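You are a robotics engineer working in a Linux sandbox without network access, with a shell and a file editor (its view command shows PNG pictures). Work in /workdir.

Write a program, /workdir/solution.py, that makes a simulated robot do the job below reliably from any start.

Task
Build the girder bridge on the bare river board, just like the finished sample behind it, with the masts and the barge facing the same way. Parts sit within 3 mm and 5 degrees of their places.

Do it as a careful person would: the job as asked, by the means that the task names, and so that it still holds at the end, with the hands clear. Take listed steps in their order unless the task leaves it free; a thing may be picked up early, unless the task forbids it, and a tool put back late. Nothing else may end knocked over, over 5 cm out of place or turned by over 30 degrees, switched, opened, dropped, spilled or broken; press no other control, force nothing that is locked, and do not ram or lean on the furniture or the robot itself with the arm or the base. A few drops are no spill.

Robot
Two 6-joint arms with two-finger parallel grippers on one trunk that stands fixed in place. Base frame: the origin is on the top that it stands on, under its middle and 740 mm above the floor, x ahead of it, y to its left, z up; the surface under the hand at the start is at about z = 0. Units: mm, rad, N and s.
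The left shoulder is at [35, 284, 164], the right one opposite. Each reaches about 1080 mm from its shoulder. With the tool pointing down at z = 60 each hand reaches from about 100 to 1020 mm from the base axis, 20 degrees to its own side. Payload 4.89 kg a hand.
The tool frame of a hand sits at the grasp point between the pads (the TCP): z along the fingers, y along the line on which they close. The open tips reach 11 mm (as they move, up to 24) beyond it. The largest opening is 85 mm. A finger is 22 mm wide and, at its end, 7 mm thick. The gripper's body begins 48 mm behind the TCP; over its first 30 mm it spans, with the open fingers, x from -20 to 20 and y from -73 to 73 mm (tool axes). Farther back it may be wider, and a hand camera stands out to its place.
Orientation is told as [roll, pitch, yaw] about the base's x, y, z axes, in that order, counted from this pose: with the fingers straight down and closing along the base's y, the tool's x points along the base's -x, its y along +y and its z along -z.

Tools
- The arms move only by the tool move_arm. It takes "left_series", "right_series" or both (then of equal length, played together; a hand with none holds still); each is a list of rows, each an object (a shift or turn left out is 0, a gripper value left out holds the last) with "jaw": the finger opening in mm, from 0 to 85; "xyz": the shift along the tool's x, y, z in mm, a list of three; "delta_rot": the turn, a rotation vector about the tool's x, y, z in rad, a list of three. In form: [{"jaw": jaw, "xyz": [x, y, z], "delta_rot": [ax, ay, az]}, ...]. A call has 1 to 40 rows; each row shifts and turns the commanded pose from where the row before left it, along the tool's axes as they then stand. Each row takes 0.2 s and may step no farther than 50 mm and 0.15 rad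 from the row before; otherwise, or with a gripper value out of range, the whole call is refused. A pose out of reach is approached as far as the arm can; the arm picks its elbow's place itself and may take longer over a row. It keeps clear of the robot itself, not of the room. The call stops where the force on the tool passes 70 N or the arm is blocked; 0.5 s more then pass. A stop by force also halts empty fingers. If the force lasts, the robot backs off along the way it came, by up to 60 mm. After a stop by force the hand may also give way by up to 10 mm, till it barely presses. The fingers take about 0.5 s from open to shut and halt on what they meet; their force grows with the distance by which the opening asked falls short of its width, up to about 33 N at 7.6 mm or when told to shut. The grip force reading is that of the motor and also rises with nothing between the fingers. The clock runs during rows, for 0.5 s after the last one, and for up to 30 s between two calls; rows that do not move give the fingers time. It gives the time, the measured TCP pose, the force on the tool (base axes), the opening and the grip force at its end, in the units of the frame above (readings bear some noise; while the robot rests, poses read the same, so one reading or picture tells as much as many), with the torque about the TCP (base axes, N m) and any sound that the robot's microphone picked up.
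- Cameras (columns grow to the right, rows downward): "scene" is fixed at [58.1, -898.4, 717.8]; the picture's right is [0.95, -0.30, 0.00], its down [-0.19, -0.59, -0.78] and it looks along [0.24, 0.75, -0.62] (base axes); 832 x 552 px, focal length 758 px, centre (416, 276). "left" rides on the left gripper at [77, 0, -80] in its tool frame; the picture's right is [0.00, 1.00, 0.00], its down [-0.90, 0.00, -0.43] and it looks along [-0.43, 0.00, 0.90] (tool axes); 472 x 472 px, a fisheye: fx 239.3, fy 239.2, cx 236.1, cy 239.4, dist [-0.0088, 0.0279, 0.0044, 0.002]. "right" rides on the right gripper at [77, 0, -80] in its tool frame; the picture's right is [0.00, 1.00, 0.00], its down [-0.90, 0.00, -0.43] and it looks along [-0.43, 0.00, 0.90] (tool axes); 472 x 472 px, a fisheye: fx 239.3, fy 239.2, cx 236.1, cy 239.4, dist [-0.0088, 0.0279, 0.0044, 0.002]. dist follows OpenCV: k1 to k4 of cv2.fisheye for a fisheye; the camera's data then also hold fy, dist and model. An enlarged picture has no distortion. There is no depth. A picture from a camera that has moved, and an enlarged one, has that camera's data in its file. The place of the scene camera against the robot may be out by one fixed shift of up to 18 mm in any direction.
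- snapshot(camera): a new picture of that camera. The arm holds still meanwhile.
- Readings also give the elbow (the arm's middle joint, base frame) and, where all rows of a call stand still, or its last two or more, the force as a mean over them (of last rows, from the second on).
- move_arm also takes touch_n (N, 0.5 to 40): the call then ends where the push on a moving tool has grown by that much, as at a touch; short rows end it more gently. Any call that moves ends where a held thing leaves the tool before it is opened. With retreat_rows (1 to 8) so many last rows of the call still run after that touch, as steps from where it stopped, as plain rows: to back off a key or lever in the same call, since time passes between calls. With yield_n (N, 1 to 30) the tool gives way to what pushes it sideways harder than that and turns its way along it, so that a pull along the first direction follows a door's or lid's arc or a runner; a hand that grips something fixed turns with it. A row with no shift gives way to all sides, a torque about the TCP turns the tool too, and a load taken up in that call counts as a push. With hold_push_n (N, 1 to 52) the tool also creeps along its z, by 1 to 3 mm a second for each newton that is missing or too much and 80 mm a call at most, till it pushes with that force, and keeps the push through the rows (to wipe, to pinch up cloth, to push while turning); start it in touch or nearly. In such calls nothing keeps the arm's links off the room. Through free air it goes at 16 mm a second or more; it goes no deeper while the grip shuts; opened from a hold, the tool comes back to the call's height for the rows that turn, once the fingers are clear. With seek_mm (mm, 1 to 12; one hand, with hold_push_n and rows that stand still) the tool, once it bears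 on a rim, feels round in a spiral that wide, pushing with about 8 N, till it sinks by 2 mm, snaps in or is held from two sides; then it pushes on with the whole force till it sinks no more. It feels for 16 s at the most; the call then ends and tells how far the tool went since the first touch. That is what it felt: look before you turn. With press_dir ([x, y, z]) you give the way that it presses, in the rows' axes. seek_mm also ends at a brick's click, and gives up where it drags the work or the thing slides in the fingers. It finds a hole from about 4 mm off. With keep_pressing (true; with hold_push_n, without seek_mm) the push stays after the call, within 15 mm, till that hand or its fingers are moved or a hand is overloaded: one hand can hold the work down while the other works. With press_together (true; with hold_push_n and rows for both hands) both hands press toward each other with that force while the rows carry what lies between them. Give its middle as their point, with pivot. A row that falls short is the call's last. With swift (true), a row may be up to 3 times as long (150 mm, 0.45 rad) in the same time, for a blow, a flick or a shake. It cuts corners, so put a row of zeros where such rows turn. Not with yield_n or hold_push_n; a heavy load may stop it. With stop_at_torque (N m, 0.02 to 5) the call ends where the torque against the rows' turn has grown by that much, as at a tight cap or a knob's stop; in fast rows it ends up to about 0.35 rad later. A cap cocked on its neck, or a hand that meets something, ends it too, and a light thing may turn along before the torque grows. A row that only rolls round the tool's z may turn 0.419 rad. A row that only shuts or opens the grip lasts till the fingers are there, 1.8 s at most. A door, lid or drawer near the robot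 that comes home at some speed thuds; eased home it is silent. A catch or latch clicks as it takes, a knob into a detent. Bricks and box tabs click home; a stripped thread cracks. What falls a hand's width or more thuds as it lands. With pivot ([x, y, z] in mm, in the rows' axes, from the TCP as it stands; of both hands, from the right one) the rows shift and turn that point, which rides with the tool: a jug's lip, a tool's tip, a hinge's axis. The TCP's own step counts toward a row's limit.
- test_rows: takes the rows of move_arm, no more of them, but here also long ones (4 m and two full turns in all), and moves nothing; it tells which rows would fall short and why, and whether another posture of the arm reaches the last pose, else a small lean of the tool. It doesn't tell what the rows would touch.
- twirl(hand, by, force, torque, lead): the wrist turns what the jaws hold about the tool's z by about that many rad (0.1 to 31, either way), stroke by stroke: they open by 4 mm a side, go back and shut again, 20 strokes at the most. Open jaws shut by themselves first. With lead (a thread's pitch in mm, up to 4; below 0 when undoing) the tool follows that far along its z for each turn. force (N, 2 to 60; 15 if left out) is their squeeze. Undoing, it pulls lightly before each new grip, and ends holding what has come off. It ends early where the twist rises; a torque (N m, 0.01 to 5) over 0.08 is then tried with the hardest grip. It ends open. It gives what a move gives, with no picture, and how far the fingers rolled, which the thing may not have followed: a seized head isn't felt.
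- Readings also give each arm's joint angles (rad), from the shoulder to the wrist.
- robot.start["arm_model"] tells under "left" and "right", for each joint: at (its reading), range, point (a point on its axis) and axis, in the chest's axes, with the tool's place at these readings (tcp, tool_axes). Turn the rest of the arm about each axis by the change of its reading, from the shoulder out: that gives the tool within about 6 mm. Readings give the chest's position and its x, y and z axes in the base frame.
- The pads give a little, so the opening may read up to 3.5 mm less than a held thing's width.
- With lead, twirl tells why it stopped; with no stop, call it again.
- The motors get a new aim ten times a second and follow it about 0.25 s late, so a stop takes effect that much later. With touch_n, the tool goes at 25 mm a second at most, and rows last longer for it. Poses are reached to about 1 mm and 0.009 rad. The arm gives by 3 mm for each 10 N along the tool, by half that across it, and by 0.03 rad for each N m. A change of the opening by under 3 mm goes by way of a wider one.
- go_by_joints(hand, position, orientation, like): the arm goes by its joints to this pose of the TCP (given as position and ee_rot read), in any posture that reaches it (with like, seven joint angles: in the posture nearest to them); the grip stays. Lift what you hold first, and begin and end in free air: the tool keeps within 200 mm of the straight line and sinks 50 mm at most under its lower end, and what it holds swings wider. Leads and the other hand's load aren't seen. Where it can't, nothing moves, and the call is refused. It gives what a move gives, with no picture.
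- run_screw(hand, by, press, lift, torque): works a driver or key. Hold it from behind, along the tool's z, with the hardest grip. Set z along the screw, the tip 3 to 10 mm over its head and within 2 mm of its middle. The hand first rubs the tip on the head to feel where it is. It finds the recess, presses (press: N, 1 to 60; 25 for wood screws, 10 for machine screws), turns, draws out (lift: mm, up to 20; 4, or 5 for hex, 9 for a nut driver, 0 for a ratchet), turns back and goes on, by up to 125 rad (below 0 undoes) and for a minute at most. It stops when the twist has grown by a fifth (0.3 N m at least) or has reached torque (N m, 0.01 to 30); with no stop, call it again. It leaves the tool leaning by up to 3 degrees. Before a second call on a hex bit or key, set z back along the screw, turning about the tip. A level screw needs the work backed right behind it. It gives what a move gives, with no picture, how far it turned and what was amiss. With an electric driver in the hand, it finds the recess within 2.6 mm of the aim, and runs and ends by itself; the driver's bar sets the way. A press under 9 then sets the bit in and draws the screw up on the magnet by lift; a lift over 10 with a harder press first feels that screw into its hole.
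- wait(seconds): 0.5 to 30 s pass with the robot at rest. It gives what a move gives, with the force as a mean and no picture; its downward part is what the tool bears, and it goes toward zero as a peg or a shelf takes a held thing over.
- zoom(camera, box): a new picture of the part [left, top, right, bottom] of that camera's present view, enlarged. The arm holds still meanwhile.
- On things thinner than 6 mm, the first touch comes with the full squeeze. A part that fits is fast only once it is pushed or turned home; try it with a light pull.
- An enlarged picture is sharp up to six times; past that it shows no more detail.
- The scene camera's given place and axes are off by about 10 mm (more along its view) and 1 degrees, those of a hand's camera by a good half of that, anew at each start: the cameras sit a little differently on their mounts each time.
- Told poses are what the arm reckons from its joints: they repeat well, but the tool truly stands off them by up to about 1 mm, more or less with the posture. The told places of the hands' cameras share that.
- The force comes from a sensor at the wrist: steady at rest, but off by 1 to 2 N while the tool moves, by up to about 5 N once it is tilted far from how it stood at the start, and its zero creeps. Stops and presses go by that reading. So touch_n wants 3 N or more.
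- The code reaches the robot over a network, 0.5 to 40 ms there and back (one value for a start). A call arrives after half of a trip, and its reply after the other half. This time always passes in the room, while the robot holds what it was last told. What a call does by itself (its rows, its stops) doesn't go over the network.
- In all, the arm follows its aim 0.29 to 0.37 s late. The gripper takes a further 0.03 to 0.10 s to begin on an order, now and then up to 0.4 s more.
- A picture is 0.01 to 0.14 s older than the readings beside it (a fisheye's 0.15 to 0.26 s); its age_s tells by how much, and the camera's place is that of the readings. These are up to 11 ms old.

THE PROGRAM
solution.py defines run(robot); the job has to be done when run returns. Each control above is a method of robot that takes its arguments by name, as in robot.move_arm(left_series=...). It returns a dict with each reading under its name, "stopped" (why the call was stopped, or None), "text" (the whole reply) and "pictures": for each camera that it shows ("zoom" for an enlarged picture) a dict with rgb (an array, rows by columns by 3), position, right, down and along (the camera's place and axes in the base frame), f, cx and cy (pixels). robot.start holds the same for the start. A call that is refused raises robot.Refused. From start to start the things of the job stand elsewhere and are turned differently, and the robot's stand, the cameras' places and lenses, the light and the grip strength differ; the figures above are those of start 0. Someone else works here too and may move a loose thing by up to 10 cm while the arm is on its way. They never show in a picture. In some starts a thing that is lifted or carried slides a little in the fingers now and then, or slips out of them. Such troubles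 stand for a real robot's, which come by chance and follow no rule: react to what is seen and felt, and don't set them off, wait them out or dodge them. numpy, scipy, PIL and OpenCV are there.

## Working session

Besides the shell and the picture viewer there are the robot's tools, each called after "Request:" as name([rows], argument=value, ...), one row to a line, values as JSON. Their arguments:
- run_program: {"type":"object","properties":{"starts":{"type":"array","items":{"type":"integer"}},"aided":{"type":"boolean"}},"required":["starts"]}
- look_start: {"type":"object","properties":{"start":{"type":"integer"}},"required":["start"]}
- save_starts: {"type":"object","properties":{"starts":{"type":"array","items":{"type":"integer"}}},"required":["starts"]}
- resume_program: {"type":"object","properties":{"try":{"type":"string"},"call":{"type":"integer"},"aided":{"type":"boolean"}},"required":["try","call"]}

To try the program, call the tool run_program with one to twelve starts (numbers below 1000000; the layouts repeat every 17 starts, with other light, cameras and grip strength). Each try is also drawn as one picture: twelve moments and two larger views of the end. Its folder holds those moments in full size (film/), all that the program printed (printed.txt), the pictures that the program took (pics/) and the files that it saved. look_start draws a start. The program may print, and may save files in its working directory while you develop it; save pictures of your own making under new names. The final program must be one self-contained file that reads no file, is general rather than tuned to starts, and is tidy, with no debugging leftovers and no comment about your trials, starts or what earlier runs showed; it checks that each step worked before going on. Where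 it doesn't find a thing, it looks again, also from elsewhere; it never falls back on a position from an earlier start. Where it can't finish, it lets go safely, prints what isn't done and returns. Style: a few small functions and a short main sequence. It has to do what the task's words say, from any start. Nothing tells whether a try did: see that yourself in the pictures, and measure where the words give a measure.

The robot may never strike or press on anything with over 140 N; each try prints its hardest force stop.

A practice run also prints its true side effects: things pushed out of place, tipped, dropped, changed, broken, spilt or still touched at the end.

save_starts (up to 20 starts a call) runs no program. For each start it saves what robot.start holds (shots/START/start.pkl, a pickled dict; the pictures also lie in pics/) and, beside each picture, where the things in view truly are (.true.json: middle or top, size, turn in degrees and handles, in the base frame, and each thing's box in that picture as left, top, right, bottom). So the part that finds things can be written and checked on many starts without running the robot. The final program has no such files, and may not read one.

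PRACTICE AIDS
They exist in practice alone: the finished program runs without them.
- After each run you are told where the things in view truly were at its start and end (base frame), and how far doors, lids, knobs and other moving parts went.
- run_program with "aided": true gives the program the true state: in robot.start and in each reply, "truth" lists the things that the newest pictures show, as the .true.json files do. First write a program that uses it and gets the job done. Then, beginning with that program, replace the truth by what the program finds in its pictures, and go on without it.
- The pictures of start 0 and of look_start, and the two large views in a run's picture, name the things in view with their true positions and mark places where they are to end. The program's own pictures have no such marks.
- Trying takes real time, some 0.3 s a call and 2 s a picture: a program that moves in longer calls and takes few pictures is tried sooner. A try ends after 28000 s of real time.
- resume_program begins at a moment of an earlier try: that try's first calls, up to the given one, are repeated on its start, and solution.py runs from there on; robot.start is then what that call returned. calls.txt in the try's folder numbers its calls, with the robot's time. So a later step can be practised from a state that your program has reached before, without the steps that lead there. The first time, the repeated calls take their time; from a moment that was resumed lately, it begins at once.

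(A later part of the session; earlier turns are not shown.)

```bash
cd /workdir; cat src/p1_geom.py src/p2_kit.py src/p3_fit.py
```

```text
"""Builds the girder bridge on the river board, guided by the hand cameras.

Every part is known as a set of convex solids.  Parts are found by colour, then measured by
fitting the edges of their models to enlarged pictures: on the table, in the hand and in place.
Units are mm, rad and N; poses are 4 x 4 matrices in the robot's base frame.
"""
import contextlib
import functools
import heapq
import itertools
from dataclasses import dataclass, replace

import cv2
import numpy as np
from scipy import ndimage
from scipy.optimize import least_squares
from scipy.spatial import ConvexHull
from scipy.spatial.transform import Rotation


# ---------------------------------------------------------------- poses

def pose(x=0.0, y=0.0, z=0.0, yaw=0.0, pitch=0.0, roll=0.0):
    T = np.eye(4)
    if yaw or pitch or roll:
        T[:3, :3] = Rotation.from_euler("xyz", [roll, pitch, yaw]).as_matrix()
    T[:3, 3] = x, y, z
    return T


def twist(step):
    """The pose for a shift and a rotation vector."""
    T = pose(*step[:3])
    T[:3, :3] = Rotation.from_rotvec(step[3:]).as_matrix()
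    return T


def untwist(T):
    return np.r_[T[:3, 3], Rotation.from_matrix(T[:3, :3]).as_rotvec()]


def apply(T, points):
    return np.asarray(points) @ T[:3, :3].T + T[:3, 3]


def unit(v):
    return v / np.maximum(np.linalg.norm(v, axis=-1, keepdims=True), 1e-9)


def yaw_of(T):
    return np.arctan2(-T[0, 1], T[1, 1])


def gap(A, B):
    """Distance and angle between two poses."""
    step = untwist(inv(A) @ B)
    return np.linalg.norm(step[:3]), np.linalg.norm(step[3:])


def tilt_of(T):
    return np.arccos(np.clip(T[2, 2], -1, 1))


inv = np.linalg.inv


# ---------------------------------------------------------------- shapes

def both(half):
    return -half, half


def box(xs, ys, zs, paint):
    return np.array(list(itertools.product(xs, ys, zs)), float), paint


def prism(outline, zs, paint):
    return np.array([(x, y, z) for x, y in outline for z in zs], float), paint


def plate(outline, ys, paint):
    """An upright prism, its outline given in x and z."""
    return np.array([(x, y, z) for x, z in outline for y in ys], float), paint


def strut(a, b, width):
    """The outline of a strip from a to b."""
    side = unit(np.array([a[1] - b[1], b[0] - a[0]], float)) * width / 2
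    return [np.add(end, sign * side) for end in (a, b) for sign in (-1, 1)]


def ring(x, y, z, radius, sides=12):
    turns = (np.arange(sides) + 0.5) * 2 * np.pi / sides
    return [(x + radius * np.cos(a), y + radius * np.sin(a), z) for a in turns]


def post(radius, height):
    return np.array(ring(0, 0, 0, radius) + ring(0, 0, height, radius)), "robot"


def peg(x, y, z, radius, height, sides=12, paint="metal"):
    tapered = [(0, radius), (height - 1.4, radius), (height, 0.65 * radius)]
    return np.array([p for up, r in tapered for p in ring(x, y, z + up, r, sides)]), paint


def hole(x, y, z, radius):
    return np.array(ring(x, y, z - 0.03, radius) + ring(x, y, z + 0.03, radius)), "dark"


def rod(a, b, radius, paint):
    """A round bar in the plane x = 0, its ends given in y and z."""
    side = unit(np.array([0, a[1] - b[1], b[0] - a[0]], float))
    return np.array([np.r_[0, end] + [u, 0, 0] + v * side
                     for end in (a, b) for u, v, _ in ring(0, 0, 0, radius)]), paint


class Shape:
    """Convex solids, with their edges cut into short pieces."""

    def __init__(self, solids, piece=6.0):
        self.solids = solids
        self.paints = np.array([paint for _, paint in solids])
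        corners = np.vstack([points for points, _ in solids])
        self.low, self.high = corners.min(0), corners.max(0)
        self.middle = (self.low + self.high) / 2
        self.centres = np.array([(p.min(0) + p.max(0)) / 2 for p, _ in solids])
        self.radii = np.array([np.linalg.norm(np.ptp(p, axis=0)) / 2 for p, _ in solids])
        self.planes = np.tile([0, 0, 0, -1.0], (len(solids), 26, 1))
        pieces = []
        for k, (points, _) in enumerate(solids):
            hull = ConvexHull(points)
            faces = np.unique(hull.equations.round(5), axis=0)
            self.planes[k, :len(faces)] = faces
            for i, j in zip(*np.nonzero(hull.neighbors > np.arange(hull.nsimplex)[:, None])):
                n, m = hull.equations[[i, hull.neighbors[i, j]], :3]
                if n @ m < 0.9999:
                    a, b = points[np.delete(hull.simplices[i], j)]
                    count = int(np.ceil(np.linalg.norm(b - a) / piece))
                    pieces += [(a + (b - a) * (c + 0.5) / count, (b - a) / count, n, m)
                               for c in range(count)]
        self.mids, self.spans, self.left, self.right = np.array(pieces).transpose(1, 0, 2)

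    def filling(self):
        """Points spread through the solids that have the first one's paint."""
        main = self.paints == self.paints[0]
        corners = np.vstack([points for points, _ in itertools.compress(self.solids, main)])
        points = np.random.default_rng(0).uniform(corners.min(0), corners.max(0), (3000, 3))
        return points[self.distances(points, main) < 0][:120]

    def heart(self):
        return self.filling.mean(0)

    def core(self):
        """Points in and on the parts of the shape that bear weight."""
        firm = ~np.isin(self.paints, ("wire", "brown"))
        return np.vstack([self.filling, *(points for points, _ in itertools.compress(self.solids, firm))])

    def distances(self, points, which=slice(None)):
        """About how far points lie outside the solids."""
        solids = [faces[faces[:, :3].any(1)] for faces in self.planes[which]]
        return np.min([(faces[:, :3] @ points.T + faces[:, 3:]).max(0) for faces in solids], 0)

    def cast(self, T, eye, rays):
        """Where unit rays from the eye first meet the shape at T: range, normal and paint."""
        eye, rays = apply(inv(T), eye), rays @ T[:3, :3]
        towards = self.centres - eye
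        along = rays @ towards.T
        ray, solid = np.nonzero((towards ** 2).sum(1) - along ** 2 < self.radii ** 2)
        slope = np.einsum("ijk,ik->ij", self.planes[solid, :, :3], rays[ray])
        height = (self.planes[:, :, :3] @ eye + self.planes[:, :, 3])[solid]
        cross = -height / np.where(abs(slope) < 1e-9, 1e-9, slope)
        entries = np.where(slope < -1e-9, cross, 0)
        near, face = entries.max(1), entries.argmax(1)
        hits = np.flatnonzero((near > 0) & (near < np.where(slope >= -1e-9, cross, 1e9).min(1)))
        hits = hits[np.argsort(-near[hits])]
        reach, normal = np.full(len(rays), 1e6), np.zeros((len(rays), 3))
        paint = np.full(len(rays), "", "U8")
        reach[ray[hits]] = near[hits]
        normal[ray[hits]] = self.planes[solid[hits], face[hits], :3] @ T[:3, :3].T
        paint[ray[hits]] = self.paints[solid[hits]]
        return reach, normal, paint


def gaps(points, bodies):
    """About how far points lie from the table and from several (shape, pose) pairs."""
    return np.min([points[:, 2], *(shape.distances(apply(inv(T), points)) for shape, T in bodies)], 0)

# ---------------------------------------------------------------- the kit

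@dataclass(eq=False)
class Kind:
    """A sort of part, with its origin in its underside.

    holes: x and y of the holes that take pegs.
    grips: from above; x and z of the fingertips, the yaw of the hand and the width held.
    pinches: from any side; a point between two faces, the axis across them and the width held.
    yaws: the turns that leave the part as it is.
    """
    name: str
    shape: Shape
    holes: list = ()
    grips: list = ()
    pinches: list = ()
    yaws: tuple = (0.0,)


def track(xs, z, ties):
    return ([box((x - 1.4, x + 1.4), both(13.6), (z, z + 0.7), "brown") for x in ties]
            + [box(xs, (y - 0.67, y + 0.67), (z + 0.7, z + 2.6), "metal") for y in both(8.78)])


def half_truss(s):
    """The bars, gussets, peg and hole on one side of a girder's middle."""
    bars = [((23, 7), (23, 57), 2.4, 1.8), ((0, 5), (22.8, 58), 2.8, 1.8),
            ((22.6, 5), (47, 58), 2.8, 1.8), ((71.3, 4), (46, 58), 5.3, 3.4)]
    gussets = [((8, 8), (5, 14)), ((7, 56.4), (5, 51))]
    return ([plate(np.multiply(strut(a, b, width), (s, 1)), both(half), "green")
             for a, b, width, half in bars]
            + [plate([(23 * s + x, z) for half, z in rows for x in both(half)], both(2.3), "green")
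               for rows in gussets]
            + [peg(38 * s, 0, 62, 1.9, 7), hole(45 * s, 0, 8, 2.3)])


BOARD = Kind("river board", Shape(
    [box((132 * s, 187 * s), both(57), (9, 10), "grass") for s in both(1)]
    + [box(both(189.9), both(59.7), (0, 12), "river")]
    + [peg(x, y, 12, 2.9, 8) for x in (-160, 0, 160) for y in (-10, 22)]
    + [peg(x, -48, 12, 1.8, 6) for x in (-75, -49)]))
PIER = Kind("pier", Shape(
    [box(both(14.3), both(28.3), (0, 44), "stone")] + [peg(x, 0, 44, 2.5, 8) for x in both(7.5)]
    + [hole(0, y, 0, 3.3) for y in both(16)]),
    holes=[(0, -16), (0, 16)], grips=[(0, 22, 0, 56.6), (0, 22, np.pi / 2, 28.6)],
    pinches=[((0, 0, 22), 1, 56.6), ((0, 0, 22), 0, 28.6)], yaws=(0, np.pi))
ABUTMENT = Kind("abutment", Shape(
    [box(both(24.2), both(28.25), (0, 44), "stone"), box((-8, 24), both(28), (44, 54), "stone"),
     peg(-16.5, 0, 44, 2.5, 8), peg(10, 21, 54, 3.54, 8, 4, "dark")]
    + [hole(0, y, 0, 3.3) for y in both(16)] + track((-8, 24), 54, -5.5 + 6.92 * np.arange(5))),
    holes=[(0, -16), (0, 16)], grips=[(0, 26, 0, 56.5), (0, 24, np.pi / 2, 48.4)],
    pinches=[((0, 0, 26), 1, 56.5), ((0, 0, 24), 0, 48.4)])
DECK = Kind("deck", Shape(
    [box(both(75), both(29), (0, 10), "grey")] + [hole(x, 0, z, 2.8) for x in both(68) for z in (0, 10)]
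    + [peg(x, y, 10, 1.95, 7) for x in both(45) for y in both(24.5)]
    + track(both(75), 10, [x for i in range(9) for x in both(2.5 + 6.93 * i)])),
    holes=[(-68, 0), (68, 0)], grips=[(x, 1.2, 0, 58) for x in (0, -22, 22)],
    pinches=[((x, 0, 5), 1, 58) for x in (-22, 22, -55, 55)]
    + [((x, y, 5), 2, 10) for x in both(20) for y in both(22)], yaws=(0, np.pi))
GIRDER = Kind("girder", Shape(
    [box(both(73), both(4.5), (0, 8), "green"), box(both(50), both(3.5), (56.4, 62), "green"),
     box(both(70.6), (-16, -4.5), (0, 2.7), "brown"), box(both(1.2), both(1.8), (7, 57), "green")]
    + half_truss(-1) + half_truss(1)),
    holes=[(-45, 0), (45, 0)], grips=[(x, 48, 0, 7) for x in (0, -20, 20)],
    pinches=[((x, 0, z), axis, width) for z, axis, width in ((31, 2, 62), (59, 1, 7)) for x in (-22, 22, 0)]
    + [((x, 0, 4), 2, 8) for x in both(46)])
BRACE = Kind("brace", Shape(
    [box(both(44), (20 * s, 29 * s), (0, 9), "green") for s in both(1)]
    + [box((39 * s, 44 * s), both(20), (0, 9), "green") for s in both(1)]
    + [prism(strut((-38.7, -y), (38.7, y), 3), (5, 8), "green") for y in both(21.5)]
    + [hole(x, y, z, 2.5) for x in both(38) for y in both(24.5) for z in (0, 9)]),
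    holes=[(x, y) for x in both(38) for y in both(24.5)],
    grips=[(x, 1.2, 0, 58) for x in (0, -18, 18)],
    pinches=[((x, 0, 4.5), 1, 58) for x in both(25)]
    + [((x, y, 4.5), 2, 9) for x in both(20) for y in both(24.5)]
    + [((x, 0, 4.5), 0, 5) for x in both(41.5)], yaws=(0, np.pi))
MAST = Kind("mast", Shape(
    [box(both(9), both(7), (0, 13), "grey"), box(both(2.5), both(2.5), (13, 86), "grey"),
     rod((0, 82.4), (-25.2, 78), 0.8, "wire"), rod((0, 65), (-25.2, 78), 0.8, "wire"),
     rod((-10.5, 70.2), (-23.9, 66), 0.65, "wire"),
     rod((-4, 81.7), (-8, 81), 1.6, "brown"), rod((-4, 67.1), (-8, 69.1), 1.6, "brown")]),
    holes=[(0, 0)], grips=[(0, 61, np.pi / 2, 5)],
    pinches=[((0, 0, z), axis, 5) for z in (32, 50) for axis in (0, 1)]
    + [((0, 0, 6.5), 0, 18), ((0, 0, 6.5), 1, 14), ((0, 0, 78), 0, 5)])
BARGE = Kind("barge", Shape(
    [prism([(31.6, 0)] + [(x, y) for x, half in ((-28.3, 6), (-25.2, 9), (19.3, 9), (27.3, 5))
                          for y in both(half)], (0, 9), "red"),
     box((-10.7, 18.6), both(6.4), (9, 11.7), "dark"), box((-24.3, -10.7), both(6.5), (9, 18), "grey"),
     box((-24.8, -10.2), both(7.2), (18, 19.2), "dark")] + [hole(x, 0, 0, 2.2) for x in both(13)]),
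    holes=[(-13, 0), (13, 0)],
    grips=[(0, 1.2, 0, 18), (-14, 1.2, 0, 18), (11, 1.2, 0, 18), (1.65, 1.2, np.pi / 2, 59.9)],
    pinches=[((-19, 0, 9.6), 2, 19.2), ((13, 0, 5.85), 2, 11.7), ((-19, 0, 4.5), 1, 18), ((13, 0, 4.5), 1, 18),
             ((1.65, 0, 4.5), 0, 59.9)])
KINDS = DECK, ABUTMENT, GIRDER, BRACE, PIER, BARGE, MAST


@dataclass(eq=False)
class Part:
    """A thing in the room; seat is its pose on the board, supports are the parts under it."""
    kind: Kind
    T: np.ndarray = None
    seat: np.ndarray = None
    supports: list = ()


def design(board):
    """The places of the bridge's parts, in the order of building."""
    def place(kind, on, offset, *supports):
        return Part(kind, None, on.seat @ offset, supports or [on])

    barge, pier = place(BARGE, board, pose(-62, -48, 12, np.pi)), place(PIER, board, pose(0, 6, 12))
    abutments = [place(ABUTMENT, board, pose(x, 6, 12, yaw)) for x, yaw in ((160, 0), (-160, np.pi))]
    decks = [place(DECK, end, pose(-84.5, 0, 44), end, pier) for end in abutments]
    spans = [[place(GIRDER, deck, pose(0, y, 10, yaw)) for y, yaw in ((-24.5, 0), (24.5, np.pi))]
             for deck in decks]
    braces = [place(BRACE, deck, pose(z=72), *span) for deck, span in zip(decks, spans)]
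    masts = [place(MAST, end, pose(10, 21, 54)) for end in abutments]
    return [pier, *abutments, barge, *decks, *spans[0], *spans[1], *braces, *masts]


def assembly(name, bodies):
    """Several (shape, pose) pairs as one thing."""
    return Kind(name, Shape([(apply(T, points), paint) for shape, T in bodies for points, paint in shape.solids]))


ON_PLINTH = pose(z=30)
SAMPLE = assembly("finished sample", [
    *[(place.kind.shape, ON_PLINTH @ place.seat) for place in design(Part(BOARD, seat=pose()))[::-1]
      if place.kind not in (BARGE, MAST)],
    (BOARD.shape, ON_PLINTH), (Shape([box(both(198), both(69), (0, 30), "red")]), pose())])

# ---------------------------------------------------------------- measuring by edges

CHANCE_MATCH, GOOD_MATCH, FAIR_MATCH, CLEAR_MATCH, SURE_MATCH = 0.55, 0.62, 0.7, 0.76, 0.85
HUES = {"wood": (0, 0), "stone": (-0.04, 0.11), "grey": (-0.15, 0.32), "green": (-0.45, 0.03),
        "red": (0.55, 0.12), "grass": (-0.3, -0.35), "water": (-0.45, 0.6)}


@dataclass
class View:
    """A picture without distortion, taken by a hand with its TCP at tool, past what blocks it."""
    rgb: np.ndarray
    f: float
    centre: np.ndarray
    hand: "Hand"
    tool: np.ndarray
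    blocking: list

    @property
    def T(self):
        return self.tool @ self.hand.mount

    def project(self, points):
        local = apply(inv(self.T), points)
        return self.centre + self.f * local[..., :2] / np.maximum(local[..., 2:], 1.0)

    def holds(self, pixels, margin=0):
        return ((pixels >= margin) & (pixels < np.array(self.rgb.shape[1::-1]) - 1 - margin)).all(-1)

    def sample(self, pixels):
        if not pixels.size:
            return np.zeros((*pixels.shape[:2], 3))
        return cv2.remap(self.rgb, pixels.astype(np.float32), None, cv2.INTER_LINEAR,
                         borderMode=cv2.BORDER_REPLICATE)

    def covered(self, bodies):
        """The pixels that show one of several (shape, pose) pairs."""
        mask = np.zeros(self.rgb.shape[:2], np.uint8)
        for shape, T in bodies:
            for points, _ in shape.solids:
                outline = cv2.convexHull(np.rint(self.project(apply(T, points))).astype(np.int32))
                cv2.fillConvexPoly(mask, outline, 1)
        return mask > 0

    def shows(self, part, others):
        """Whether most of a part is in the picture and not behind other things."""
        points, eye = apply(part.T, part.kind.shape.filling), self.T[:3, 3]
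        reach = cast_all([*others, *self.blocking], eye, unit(points - eye))[0]
        return np.mean(self.holds(self.project(points), 8) & (reach > np.linalg.norm(points - eye, axis=1))) > 0.75

    def hues(self):
        """For each pixel the index of the nearest of HUES, which count from the table's own colour."""
        logs = np.log(cv2.GaussianBlur(self.rgb, (0, 0), 1) + 4)
        hue, wood = logs[..., ::2] - logs[..., 1:2], np.array([0.2, -0.45])
        for radius in (0.2, 0.1, 0.05, 0.05):
            weights = self.rgb[..., 1] ** 2 * np.exp(-((hue - wood) ** 2).sum(2) / radius ** 2) + 1e-6
            wood = np.tensordot(weights, hue, 2) / weights.sum()
        distances = [((hue - wood - offset) ** 2).sum(2) for offset in HUES.values()]
        return np.argmin(distances, 0).astype(np.uint8)

    def tinted(self, names):
        """The pixels that may show one of these hues; stone in the shade looks like dark wood."""
        tinted = np.isin(self.hues, [list(HUES).index(name) for name in names])
        if "stone" in names:
            wood, light = self.hues == 0, cv2.GaussianBlur(self.rgb[..., 1], (0, 0), 1.5)
            total, weight = [ndimage.gaussian_filter(wood * light ** power, len(light) / 10) for power in (4, 3)]
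            tinted |= wood & (light * weight < 0.68 * total)
        return tinted


def cast_all(bodies, eye, rays):
    """The nearest hit of each ray among several (shape, pose) pairs."""
    reach, normal, paint = map(np.array, zip(*[shape.cast(T, eye, rays) for shape, T in bodies]))
    first = reach.argmin(0), np.arange(len(rays))
    return reach[first], normal[first], paint[first]


def visible_edges(shape, T, view, others):
    """Indices of the edge pieces of a shape that should show in a view."""
    eye = view.T[:3, 3]
    sight = unit(shape.mids - apply(inv(T), eye))
    left, right = (shape.left * sight).sum(1) < 0, (shape.right * sight).sum(1) < 0
    sharp = (shape.left * shape.right).sum(1) < 0.8
    keep = np.flatnonzero(((left != right) | (left & sharp))
                          & view.holds(view.project(apply(T, shape.mids)), 4))
    to_edge = apply(T, shape.mids[keep]) - eye
    aside = 0.15 * unit(np.cross(to_edge, shape.spans[keep] @ T[:3, :3].T))
    rays = unit(np.vstack([to_edge + aside, to_edge - aside]))
    reach, normal, paint = [a.reshape(2, len(keep), *a.shape[1:])
                            for a in cast_all([(shape, T), *others, *view.blocking], eye, rays)]
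    distinct = ((paint[0] != paint[1]) | ((normal[0] * normal[1]).sum(1) < 0.9)
                | (abs(reach[0] - reach[1]) > 3))
    return keep[distinct & (abs(reach.min(0) - np.linalg.norm(to_edge, axis=1)) < 1.2)]


class Edges:
    """The colour steps that a view shows across a shape's edges, up to reach mm off."""

    def __init__(self, shape, T, view, others, reach):
        pieces = visible_edges(shape, T, view, others)
        self.view, self.points = view, apply(T, shape.mids[pieces])
        self.scale = view.f / np.linalg.norm(apply(T, shape.middle) - view.T[:3, 3])
        spans = shape.spans[pieces] @ T[:3, :3].T
        run = view.project(self.points + spans / 2) - view.project(self.points - spans / 2)
        self.across = unit(run[:, ::-1] * [1, -1])
        self.weights = np.minimum(np.linalg.norm(run, axis=1) / self.scale / 5, 1)
        self.reach = int(reach * self.scale) + 3
        offsets = np.arange(-self.reach - 2, self.reach + 3)
        line = view.project(self.points)[:, None] + offsets[:, None] * self.across[:, None]
        colours = np.mean([view.sample(line + t * run[:, None])
                           for t in np.linspace(-0.42, 0.42, 9)], 0)
        step = (ndimage.gaussian_filter1d(colours, 0.9, axis=1, order=1)
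                / (ndimage.gaussian_filter1d(colours, 3.0, axis=1) + 12))
        light = step.mean(2, keepdims=True)
        size = np.sqrt(light[..., 0] ** 2 + 6 * ((step - light) ** 2).sum(2))
        before, here, after = size[:, 1:-3], size[:, 2:-2], size[:, 3:-1]
        peak = (here > before) & (here >= after)
        self.offsets = offsets[2:-2] + peak * (after - before) / (
            2 * abs(2 * here - before - after) + 1e-9)
        self.strengths = peak * here ** 2 / (here ** 2 + 0.025 ** 2)

    def slopes(self, frame):
        """How far the pieces move across themselves, in pixels, for a twist in a frame."""
        local = apply(inv(self.view.T), self.points)
        push = np.c_[self.across, -(self.across * local[:, :2]).sum(1) / local[:, 2]]
        push = self.view.f / local[:, 2:] * push @ self.view.T[:3, :3].T @ frame[:3, :3]
        return np.c_[push, np.cross(apply(inv(frame), self.points), push)]

    def votes(self, frame, twists, spread):
        """How well each of many twists lays the pieces on colour steps."""
        places = np.arange(-self.reach, self.reach + 1)
        bell = np.exp(-0.5 * ((places[:, None] - places) / max(spread * self.scale, 1)) ** 2)
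        gains = np.minimum(self.strengths @ bell, 1) * self.weights[:, None]
        shifts = np.rint(twists @ self.slopes(frame).T).astype(int) + self.reach
        return gains[np.arange(len(gains)), shifts.clip(0, 2 * self.reach)].sum(1)

    def misses(self, spread):
        """For each piece, the offset of the steps near it and how sure they are."""
        near = self.strengths * np.exp(-0.5 * (self.offsets / max(spread * self.scale, 0.7)) ** 2)
        total = near.sum(1)
        return (near * self.offsets).sum(1) / (total + 1e-9), total / (total + 0.3) * self.weights


SCATTER = np.random.default_rng(0).normal(size=(4000, 6)).clip(-2.3, 2.3)


def leeway(shape, slack, level=True):
    """The play of a thing that may be off by slack mm: on a level rest, or else in all ways."""
    turn = slack / max((shape.high - shape.middle)[:2 if level else 3])
    return np.array([slack, slack, 0.3, 0.001, 0.001, turn] if level else [slack] * 3 + [turn] * 3)


@dataclass
class Fit:
    """A pose of a shape; match is the share of the edges sought that the views show there."""
    T: np.ndarray
    match: float
    sought: float

    @property
    def evidence(self):
        """Weighs poses against each other, so that one gains nothing by hiding its edges."""
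        return (self.match - CHANCE_MATCH) * (self.sought if self.match > CHANCE_MATCH else 1)


def best_of(fits):
    return max(fits, key=lambda found: found.evidence)


def fit(shape, T, views, others, play, frame=None):
    """The pose near T at which a shape's edges match the views.

    play tells how far it may be off in the axes of frame, as a twist.
    """
    frame = pose(*apply(T, shape.middle)) if frame is None else frame
    views = [view for view in views if view.holds(view.project(apply(T, shape.mids))).any()]
    slack = max(*play[:3], *play[3:] * np.linalg.norm(shape.high - shape.middle) / 2)
    wide = [Edges(shape, T, view, others, 4 * slack) for view in views]
    moved = np.zeros(6)
    for narrowing in (1, 0.3):
        twists = moved + narrowing * SCATTER * play
        votes = sum(edges.votes(frame, twists, 0.35 * narrowing * slack) for edges in wide)
        moved = twists[np.argmax(votes - ((twists / play) ** 2).sum(1) / 8)]
    for spread in np.geomspace(max(slack / 5, 0.3), 0.2, 5):
        normal, pull, found, sought = np.diag(play ** -2.0), -moved / play ** 2, 0, 1e-9
        for view in views:
            edges = Edges(shape, frame @ twist(moved) @ inv(frame) @ T, view, others, 3 * spread)
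            slopes, (offsets, sure) = edges.slopes(frame), edges.misses(spread)
            normal += slopes.T * sure @ slopes
            pull += slopes.T * sure @ offsets
            found, sought = found + sure.sum(), sought + 0.75 * edges.weights.sum()
        moved = moved + np.linalg.solve(normal, pull)
    return Fit(frame @ twist(moved) @ inv(frame) @ T, found / max(sought, 8), sought)


def calibrate(hand, T, views):
    """Correct a camera's mount until its views of the board agree; gives the board's pose."""
    points, told = BOARD.shape.mids[::5], hand.mount
    doubt = np.array([10, 10, 1, 0.002, 0.002, 0.05, 8, 8, 8, 0.02, 0.02, 0.02])

    def errors(change, seen):
        hand.mount = told @ twist(change[6:])
        board = apply(T @ twist(change[:6]), points)
        return np.concatenate([change / doubt] + [(view.project(board) - pixels)[view.holds(pixels)].ravel()
                                                  for view, pixels in zip(views, seen)])

    change = np.zeros(12)
    for slack in (9, 3, 1):
        play = slack * np.array([1, 1, 1, 0.002, 0.002, 0.003])
        poses = [fit(BOARD.shape, T @ twist(change[:6]), [view], [], play).T for view in views]
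        seen = [view.project(apply(board, points)) for view, board in zip(views, poses)]
        change = least_squares(errors, change, args=[seen], loss="soft_l1", f_scale=0.5, x_scale=doubt).x
        hand.mount = told @ twist(change[6:])
    return T @ twist(change[:6])
```

```bash
cd /workdir; cat src/p3b_find.py src/p3c_fallen.py src/p4_hand.py
```

```text
# ---------------------------------------------------------------- finding by colour

def hue_signs(shape, rest):
    """Points that show a certain hue where a shape lies at rest: inside it and round it."""
    inside = apply(rest, shape.filling)
    ways = np.array(ring(0, 0, 0, 1, 24))
    outline = apply(rest, shape.mids) * [1, 1, 0]
    rim = outline[(outline @ ways.T).argmax(0)] + 7 * ways
    rim = np.vstack([rim, (rim + np.roll(rim, 1, 0)) / 2])
    rim[:, 2] = np.resize([0, inside[:, 2].max()], len(rim))
    hues = [shape.cast(rest, point + [0, 0, 500], np.array([[0, 0, -1.0]]))[2][0] for point in inside]
    hues = ["grey" if (shape.paints[0], hue) == ("red", "dark") else shape.paints[0] for hue in hues]
    return ([(point, hue, 0.6 / len(inside)) for point, hue in zip(inside, hues)]
            + [(point, "wood", 0.4 / len(rim)) for point in rim])


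def hue_map(hue, z, views, masks, corner, cell, size):
    """A level map at a height: the share of the views that show a hue there."""
    plane = np.array([[cell, 0, corner[0]], [0, cell, corner[1]], [0, 0, z], [0, 0, 1]])
    tally = np.zeros((*size[::-1], 2), np.float32)
    for view, free in zip(views, masks):
        lens = np.array([[view.f, 0, view.centre[0]], [0, view.f, view.centre[1]], [0, 0, 1]])
        marks = np.dstack([(view.hues == list(HUES).index(hue)) & free, free]).astype(np.float32)
        tally += cv2.warpPerspective(marks, lens @ inv(view.T)[:3] @ plane, tuple(size),
                                     flags=cv2.INTER_LINEAR | cv2.WARP_INVERSE_MAP)
    return (tally[..., 0] + 0.03) / (tally[..., 1] + 0.1)


def guesses(kind, rest, views, others, centre, reach):
    """The places within reach of a centre that look like a kind, best first, each as its scored poses."""
    low, high = np.subtract(centre[:2], reach), np.add(centre[:2], reach)
    points, hues, weights = zip(*hue_signs(kind.shape, rest))
    radius = np.linalg.norm(np.array(points)[:, :2], axis=1).max()
    cell = max(2.0, radius / 32)
    pad, (nx, ny) = int(radius / cell) + 1, np.ceil((high - low) / cell).astype(int)
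    masks = [~view.covered([*others, *view.blocking]) for view in views]
    keys = [(hue, 4 * round(point[2] / 4)) for point, hue in zip(points, hues)]
    maps = {key: hue_map(*key, views, masks, low - pad * cell, cell, np.array([nx, ny]) + 2 * pad)
            for key in set(keys)}
    yaws = np.radians(np.arange(0, 360 / len(kind.yaws), 5))
    scores = np.zeros((len(yaws), ny, nx), np.float32)
    for score, yaw in zip(scores, yaws):
        cells = np.rint(apply(pose(yaw=yaw), points)[:, :2] / cell).astype(int) + pad
        for (i, j), key, weight in zip(cells, keys, weights):
            score += weight * maps[key][j:j + ny, i:i + nx]
    free = np.ones((ny, nx), np.float32)
    for shape, T in others:
        cv2.fillConvexPoly(free, cv2.convexHull(np.int32((apply(T, shape.mids)[:, :2] - low) / cell)), 0)
    scores *= free
    best = scores.max(0)
    while best.max() > 0.5:
        j, i = np.unravel_index(best.argmax(), best.shape)
        near = np.s_[max(j - 15, 0):j + 16, max(i - 15, 0):i + 16]
        poses = []
        for first in range(0, len(yaws), 6):
            sector = scores[first:first + 6, near[0], near[1]]
            k, row, column = np.unravel_index(sector.argmax(), sector.shape)
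            if sector.max() > best[j, i] - 0.08:
                spot = low + cell * np.array([near[1].start + column, near[0].start + row])
                poses.append((sector.max(), pose(*spot, 0, yaws[first + k]) @ rest))
        yield sorted(poses, key=lambda scored: -scored[0])
        best[near] = 0


def weighed(shape, found, others):
    """A fit, marked down where the shape would be sunk into something or hang in the air."""
    room = gaps(apply(found.T, shape.core), others)
    doubt = np.interp(room.min(), (-7, -2.5, 6, 12), (0.25, 0, 0, 0.15)) + np.mean(room[:len(shape.filling)] < -1) / 2
    return replace(found, match=found.match - doubt)


def turned_right(kind, T, views, others, level=True):
    """Of a pose and the turns in which the part looks much the same, the one that fits best."""
    shape = kind.shape
    yaws = np.arange(0, 2 * np.pi / len(kind.yaws), np.pi / 6 if kind is MAST else np.pi)
    flips = [pose(), pose(z=shape.filling[:, 2].max(), roll=np.pi)][:1 if level else 2]
    fits = [fit(shape, T @ flip @ pose(yaw=yaw), views, others, leeway(shape, 2, level))
            for flip in flips for yaw in yaws]
    return best_of(weighed(shape, found, others) for found in fits)


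def find(kind, views, others, centre, reach):
    """The pose of the thing within reach of a centre that is most like a kind, or None."""
    best, best_worth = None, 0
    for poses in itertools.islice(guesses(kind, pose(), views, others, centre, reach), 5):
        for score, T in poses:
            if score + SURE_MATCH > best_worth:
                found = fit(kind.shape, T, views, others, leeway(kind.shape, 4))
                if score + found.match > best_worth:
                    best, best_worth = found, score + found.match
    best = best and turned_right(kind, best.T, views, others)
    return best.T if best and best.match > GOOD_MATCH else None


# ---------------------------------------------------------------- finding a part that has fallen

CELL = 2.0


def new_matter(hues, views, others, low, size):
    """For each cell of a block of space, how surely the views show something new of these hues in it."""
    cells = (low + CELL * np.indices(size).reshape(3, -1).T).astype(np.float32)
    ayes, votes = np.zeros((2, len(cells)), np.float32)
    for view in views:
        eye, coarse = view.T[:3, 3], np.indices(np.add(view.rgb.shape[:2], 3) // 4)
        flat = (4 * coarse[::-1].reshape(2, -1).T + 1.5 - view.centre) / view.f
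        rays = unit(np.c_[flat, np.ones(len(flat))]) @ view.T[:3, :3].T
        reach, _, paint = cast_all([*others, *view.blocking], eye, rays)
        free = ndimage.minimum_filter(np.where(np.isin(paint, hues), 0, reach).reshape(coarse.shape[1:]), 3)
        pixels = view.project(cells)
        inside = np.flatnonzero(view.holds(pixels))
        columns, rows = np.rint(pixels[inside]).astype(int).T
        seen = np.linalg.norm(cells[inside] - eye, axis=1) < free[rows // 4, columns // 4] + 6
        votes[inside] += seen
        ayes[inside] += seen & view.tinted(hues)[rows, columns]
    return ((ayes + 0.3) / (votes + 0.9)).reshape(size) ** 2


def likeness(shape, matter, low, poses):
    """For many poses, how well a shape fills the new matter and leaves its surroundings bare."""
    inside = shape.filling[:80]
    shell = inside + 14 * unit(SCATTER[:len(inside), :3]) * SCATTER[:len(inside), 3:4].clip(-1, 1)
    shell = np.vstack([shell, shape.middle + (inside - shape.middle) * 1.5])
    shell = shell[shape.distances(shell) > 3]
    points = poses[:, :3, :3] @ np.vstack([inside, shell]).T + poses[:, :3, 3:] - low[:, None]
    values = ndimage.map_coordinates(matter, points.transpose(1, 0, 2) / CELL, order=0)
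    return values[:, :len(inside)].mean(1) - 0.5 * values[:, len(inside):].mean(1)


def climb(shape, matter, low, poses, stride, tipping=1):
    """Improve each of many poses by ever smaller random steps; gives them, best first, with their scores."""
    chance, scores = np.random.default_rng(0), likeness(shape, matter, low, poses)
    for size in np.geomspace(stride, 0.7, 150):
        steps = chance.normal(size=(len(poses), 6)) * leeway(shape, size, level=False) * (1, 1, 1, tipping, tipping, 1)
        steps *= chance.random(steps.shape) < 0.5
        trials = centred(shape, poses @ np.r_[shape.heart, 1] + np.c_[steps[:, :3], 0 * scores],
                         Rotation.from_rotvec(steps[:, 3:]).as_matrix() @ poses[:, :3, :3])
        gains = likeness(shape, matter, low, trials) - scores
        poses, scores = np.where(gains[:, None, None] > 0, trials, poses), scores + gains.clip(0)
    order = np.argsort(-scores)
    return poses[order], scores[order]


def centred(shape, places, axes):
    """Many poses, given by the places of a shape's heart and by their axes."""
    poses = np.tile(np.eye(4), (len(axes), 1, 1))
    poses[:, :3, :3], poses[:, :3, 3] = axes, places[..., :3] - axes @ shape.heart
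    return poses


def levelled(axes):
    """Axes turned so that the most upright of them is plumb."""
    steepest = axes[:, abs(axes[2]).argmax()]
    return Rotation.align_vectors([(0, 0, np.sign(steepest[2]))], [steepest])[0].as_matrix() @ axes


def tumbled(kind, views, others, centre, reach):
    """The few poses within reach of a centre in which a part that lies anyhow is most likely."""
    shape, low, chance = kind.shape, np.r_[centre[:2] - reach, 0], np.random.default_rng(0)
    hues = ["red", "grey"] if kind is BARGE else [shape.paints[0]]
    matter = new_matter(hues, views, others, low, (int(2 * reach / CELL),) * 2 + (85,))
    cells = low + CELL * np.argwhere(matter > 0.5)
    if not len(cells):
        return []
    matter, axes = (matter + ndimage.gaussian_filter(matter, 1.5)) / 2, Rotation.random(20000, random_state=0)
    places = chance.choice(cells, len(axes)) - axes.apply(chance.choice(shape.filling, len(axes)) - shape.heart)
    poses = centred(shape, places, axes.as_matrix())
    poses, scores = climb(shape, matter, low, poses[np.argsort(-likeness(shape, matter, low, poses))[:400]], 10)
    poses, fits = poses[scores > scores[0] / 2], []
    for _ in range(3):
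        if len(poses) and not any(found.match > FAIR_MATCH for found in fits):
            place, turns = apply(poses[0], shape.heart), Rotation.create_group("O").as_matrix()
            for axes, tipping in ((levelled(poses[0, :3, :3]), 0), (poses[0, :3, :3], 1)):
                turned, scores = climb(shape, matter, low, centred(shape, place, axes @ turns), 3, tipping)
                fits += [weighed(shape, fit(shape, T, views, others, leeway(shape, 2.5, level=False)), others)
                         for T in turned[scores > scores[0] - 0.15][:12]]
                note("  tumbled", show(turned[0]), scores[0], len(fits), max(f.match for f in fits))
            poses = poses[np.linalg.norm(poses[:, :3] @ np.r_[shape.heart, 1] - place, axis=1) > 30]
    return [found.T for found in sorted(fits, key=lambda found: -found.evidence)[:3]]


def locate(part, views, others, centre, reach):
    """The best fit for a lost part within reach of a centre, however it lies."""
    options = [part.T, find(part.kind, views, others, centre, reach), *tumbled(part.kind, views, others, centre, reach)]
    fits = [turned_right(part.kind, T, views, others, level=False) for T in options if T is not None]
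    note("  locate", part.kind.name, *[f"{show(f.T)} {f.match:.2f} {f.evidence:.0f}" for f in fits])
    return best_of(fits)

# ---------------------------------------------------------------- the hands

DOWN = np.diag([-1.0, 1, -1, 1])
WIDE_OPEN, CLEARANCE = 85.0, 15
WRIST = pose(z=-242)
JOINT = np.array(ring(0, 0, -30, 62) + ring(0, 0, -50, 42) + ring(0, 0, -60, 18, 6))
UPPER_ARM = Shape([plate([(x, z) for x, z, _ in ring(0, 0, 0, 68)], (0, 210), "robot"),
                   box((0, 485), (78, 200), both(58), "robot")], piece=500)


class Trouble(Exception):
    """A step did not work."""


def tip_length(width):
    """How far the fingertips reach beyond the TCP at an opening."""
    return np.sqrt(57.15 ** 2 - (width / 2 - 4.9) ** 2) - 32.6


def finger_boxes(width):
    tip = tip_length(width)
    links = [(11, 7.5, 38, 0), (7.5, 14, 44, 6), (18, 20, 60, 39), (16, 33, 60, 44)]
    return [box(both(x), (s * width / 2, s * (width / 2 + y)), (tip - back, tip - front), "hand")
            for x, y, back, front in links for s in both(1)] + [
        box(both(22), both(64 + width / 9), (-102, -50), "hand")]


@functools.cache
def fingers(width):
    return Shape(finger_boxes(width), piece=100)


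@functools.cache
def hull(width):
    """Points all through the gripper and its camera."""
    body = [box(both(38), both(45), (-200, -70), "hand"), box((38, 105), both(15), (-130, -72), "hand"),
            box((-57, -38), both(15), (-130, -85), "hand")]
    tips = [(corners.clip((-99, -99, tip_length(width) - 4)), 3.5) for corners, _ in finger_boxes(width)[:2]]
    grids = [np.meshgrid(*[np.linspace(a, b, int((b - a) / step) + 2) for a, b in zip(corners.min(0), corners.max(0))])
             for corners, step in tips + [(corners, 8) for corners, _ in finger_boxes(width) + body]]
    return np.vstack([np.reshape(grid, (3, -1)).T for grid in grids])


class Hand:
    """One arm: T is its TCP's pose; mount and held are its camera's and its load's, in the tool frame."""

    def __init__(self, robot, side):
        self.robot, self.side = robot, side
        self.base = np.add(robot.start["chest position"], robot.start["arm_model"][side]["point"][0])
        self.outward = np.sign(self.base[1])
        self.read(robot.start)
        self.lens = robot.start["pictures"][side]
        self.mount = inv(self.T) @ camera_pose(self.lens)
        self.told_axes = self.mount[:3, :3].copy()
        self.load = self.held = self.other = None
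        self.failures = []

    def read(self, reply):
        self.T = pose(*reply[self.side + "_position"], *reply[self.side + "_ee_rot"][::-1]) @ DOWN
        self.force = np.array(reply[self.side + "_force"])
        self.elbow, self.width = reply[self.side + "_elbow"], reply[self.side + "_width"]

    def heading(self, wrist):
        """The direction of the arm's plane for a place of the wrist."""
        x, y = wrist[:2] - self.base[:2]
        return np.arctan2(y, x) + self.outward * np.arcsin(min(134 / np.hypot(x, y), 1))

    def posture(self, T):
        """For a pose of the tool: radius, bearing and height of the wrist, and its three turns."""
        wrist = (T @ WRIST)[:3, 3]
        x, y = (wrist - self.base)[:2]
        turns = Rotation.from_matrix((pose(yaw=-self.heading(wrist)) @ T @ DOWN)[:3, :3]).as_euler("YXZ")
        return np.r_[np.hypot(x, y), np.arctan2(y, x), wrist[2], turns]

    def links(self, T):
        """For a pose of the tool: points along the wrist's links, up to the end of the forearm."""
        wrist = (T @ WRIST)[:3, 3]
        across = pose(yaw=self.heading(wrist))[:3, 1]
        knuckle = wrist - 100 * unit(np.cross(T[:3, 2], across))
        return np.vstack([wrist, np.linspace(knuckle, knuckle + 134 * self.outward * across, 3)])

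    def upper_arm(self):
        heading = self.heading((self.T @ WRIST)[:3, 3])
        ahead, _, up = apply(pose(yaw=-heading), self.elbow - self.base)
        return UPPER_ARM, pose(*self.base, heading, -np.arctan2(up, ahead), np.pi * (self.outward > 0))

    def reaches(self, T):
        """Whether a pose is in the arm's range, clear of the other's shoulder and not past the trunk."""
        radius, *_, bend, spin = self.posture(T)
        line = np.linspace(T, T @ WRIST, 3)[:, :3, 3]
        return (radius > 235 and abs(bend) < 1.15 and abs(spin) < 2.95
                and 152 < np.linalg.norm(self.links(T)[-1] - self.base) < 803
                and np.linalg.norm(line - self.other.base, axis=1).min() > 150
                and all(x > 90 or y * self.outward > 100 for x, y, _ in line))

    def reluctance(self, T):
        """The cost of a pose that is like those at which this hand has failed; infinite if it is one of them."""
        near = [max(1 - distance / 200 - angle, 0) for distance, angle in (gap(T, U) for U in self.failures)]
        return 8 * sum(near) if max(near, default=0) < 0.9 else np.inf

    def rest(self, radius):
        """A pose behind the table, out of the other arm's way."""
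        return pose(*self.base[:2], 400, 2.55 * self.outward) @ pose(radius, 0, 0, 0.3 * self.outward) @ DOWN

    def arc(self, start, goal, step=40):
        """Poses that swing round the arm's base from start to goal, within the wrist's range."""
        a, b = self.posture(start), self.posture(goal)
        length = np.linalg.norm((b - a)[:5] * (1, max(a[0], b[0]), 1, 240, 240))
        count, poses = 2 + int(max(length / step, abs(b - a)[5] / 0.11)), []
        for radius, bearing, z, pitch, bend, spin in np.linspace(a, b, count):
            wrist = np.r_[self.base[:2] + radius * np.array([np.cos(bearing), np.sin(bearing)]), z]
            poses.append(pose(*wrist, self.heading(wrist), pitch, bend) @ pose(yaw=spin) @ DOWN @ inv(WRIST))
        return poses

    def rows(self, poses, step, swing=0.14):
        """The rows that lead along straight lines through poses."""
        rows = []
        for start, goal in zip([self.T, *poses], poses):
            shift, turn = np.split(untwist(inv(start) @ goal), 2)
            count = int(max(np.linalg.norm(shift) / step, np.linalg.norm(turn) / swing)) + 1
            rows += [{"xyz": Rotation.from_rotvec(-turn * i / count).apply(shift / count).tolist(),
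                      "delta_rot": (turn / count).tolist()} for i in range(count)]
        return rows

    def can_go(self, poses):
        """Whether the robot itself finds these poses in reach, one after the other, with the jaw as it is."""
        rows = self.rows(poses[::-1][::len(poses) // 20 + 1][::-1], 1000, 3)
        return "fall short" not in self.robot.test_rows(**{self.side + "_series": rows})["text"]

    def move(self, *poses, step=45, **options):
        """Go through poses and come to rest; tells why the arm stopped early, if it did."""
        rows = self.rows(poses, step) + [{"xyz": [0, 0, 0]}] * 3
        for first in range(0, len(rows), 40):
            reply = self.robot.move_arm(**{self.side + "_series": rows[first:first + 40]}, **options)
            self.read(reply)
            if reply["stopped"]:
                return reply["stopped"]

    def go(self, *poses, **options):
        stopped = self.move(*poses, **options)
        if stopped:
            raise Trouble(f"the {self.side} arm stopped: {stopped}")

    def settle(self, T):
        """Come as near to a pose as the arm's steps allow."""
        for _ in range(4):
            self.go(T)
            if np.abs(self.T - T)[:2, 3].max() < 0.55 and gap(self.T, T)[1] < 0.007:
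                return
        if gap(self.T, T)[0] > 3:
            raise Trouble(f"the {self.side} arm falls short")

    def feel_in(self):
        """Press the load down lightly and feel round for its pegs."""
        self.read(self.robot.move_arm(**{self.side + "_series": [{"xyz": [0, 0, 0]}] * 3}, hold_push_n=8,
                                      seek_mm=2.5, press_dir=(-self.T[2, :3]).tolist()))

    def refresh(self):
        self.read(self.robot.wait(seconds=0.5))

    def set_jaw(self, width):
        self.read(self.robot.move_arm(**{self.side + "_series": [{"jaw": float(width)}] * 3}))

    @property
    def holding(self):
        return self.load is not None and self.width > 2

    @property
    def clearance(self):
        """How high the load is carried: should it slip, it drops out of the fingers and is not dragged."""
        points = apply(self.held, self.load.kind.shape.mids)
        return max(tip_length(self.width) - points[abs(points[:, 0]) < 40, 2].min(initial=99) + 4, CLEARANCE)

    def wrist(self, T):
        return np.vstack(self.links(T)[:, None] + JOINT)

    def outline(self, T):
        """Points all over the wrist, the gripper and what it holds, with the tool at T."""
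        load = [apply(T @ self.held, self.load.kind.shape.mids)] if self.load else []
        return np.vstack([self.wrist(T), apply(T, hull(round(self.width))), *load])

    def facing(self, point, distance, yaw, pitch=0.0):
        """The pose from which the camera looks straight at a point."""
        camera = pose(*point, yaw, pitch) @ DOWN
        camera[:3, :3] = camera[:3, :3] @ self.mount[:3, :3]
        return camera @ pose(z=-distance) @ inv(self.mount)

    def look(self, points):
        """An enlarged picture that shows the points, as far as a narrow one can."""
        local = apply(inv(self.T @ self.mount), points)
        flat = np.clip(local[:, :2] / np.maximum(local[:, 2:], 1), -0.9, 0.9)
        middle, half = (flat.min(0) + flat.max(0)) / 2, max(np.ptp(flat, axis=0).max() / 2, 0.17)
        corners = middle + half * np.array([[(x, y) for x in both(1)] for y in both(1)])
        off_axis = np.arctan(np.linalg.norm(corners, axis=-1, keepdims=True))
        bent = off_axis * np.polyval([*self.lens["dist"][::-1], 1], off_axis ** 2)
        pixels = self.lens["f"] * bent * unit(corners) + [self.lens["cx"], self.lens["cy"]]
        sides = pixels[:, 0, 0].max(), pixels[0, :, 1].max(), pixels[:, 1, 0].min(), pixels[1, :, 1].min()
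        box = [int(np.clip(side, 0, len(self.lens["rgb"]))) for side in sides]
        picture = self.robot.zoom(camera=self.side, box=box)["pictures"]["zoom"]
        tool = self.T.copy()
        tool[:3, :3] = camera_pose(picture)[:3, :3] @ self.told_axes.T
        load = [(self.load.kind.shape, tool @ self.held)] if self.load else []
        return View(picture["rgb"].astype(np.float32), picture["f"],
                    np.array([picture["cx"], picture["cy"]]) - 0.5, self, tool,
                    [(fingers(round(self.width)), tool), self.upper_arm(), self.other.upper_arm(), *load])


def camera_pose(picture):
    axes = np.transpose([picture[name] for name in ("right", "down", "along")])
    return twist(np.r_[picture["position"], Rotation.from_matrix(axes).as_rotvec()])
```

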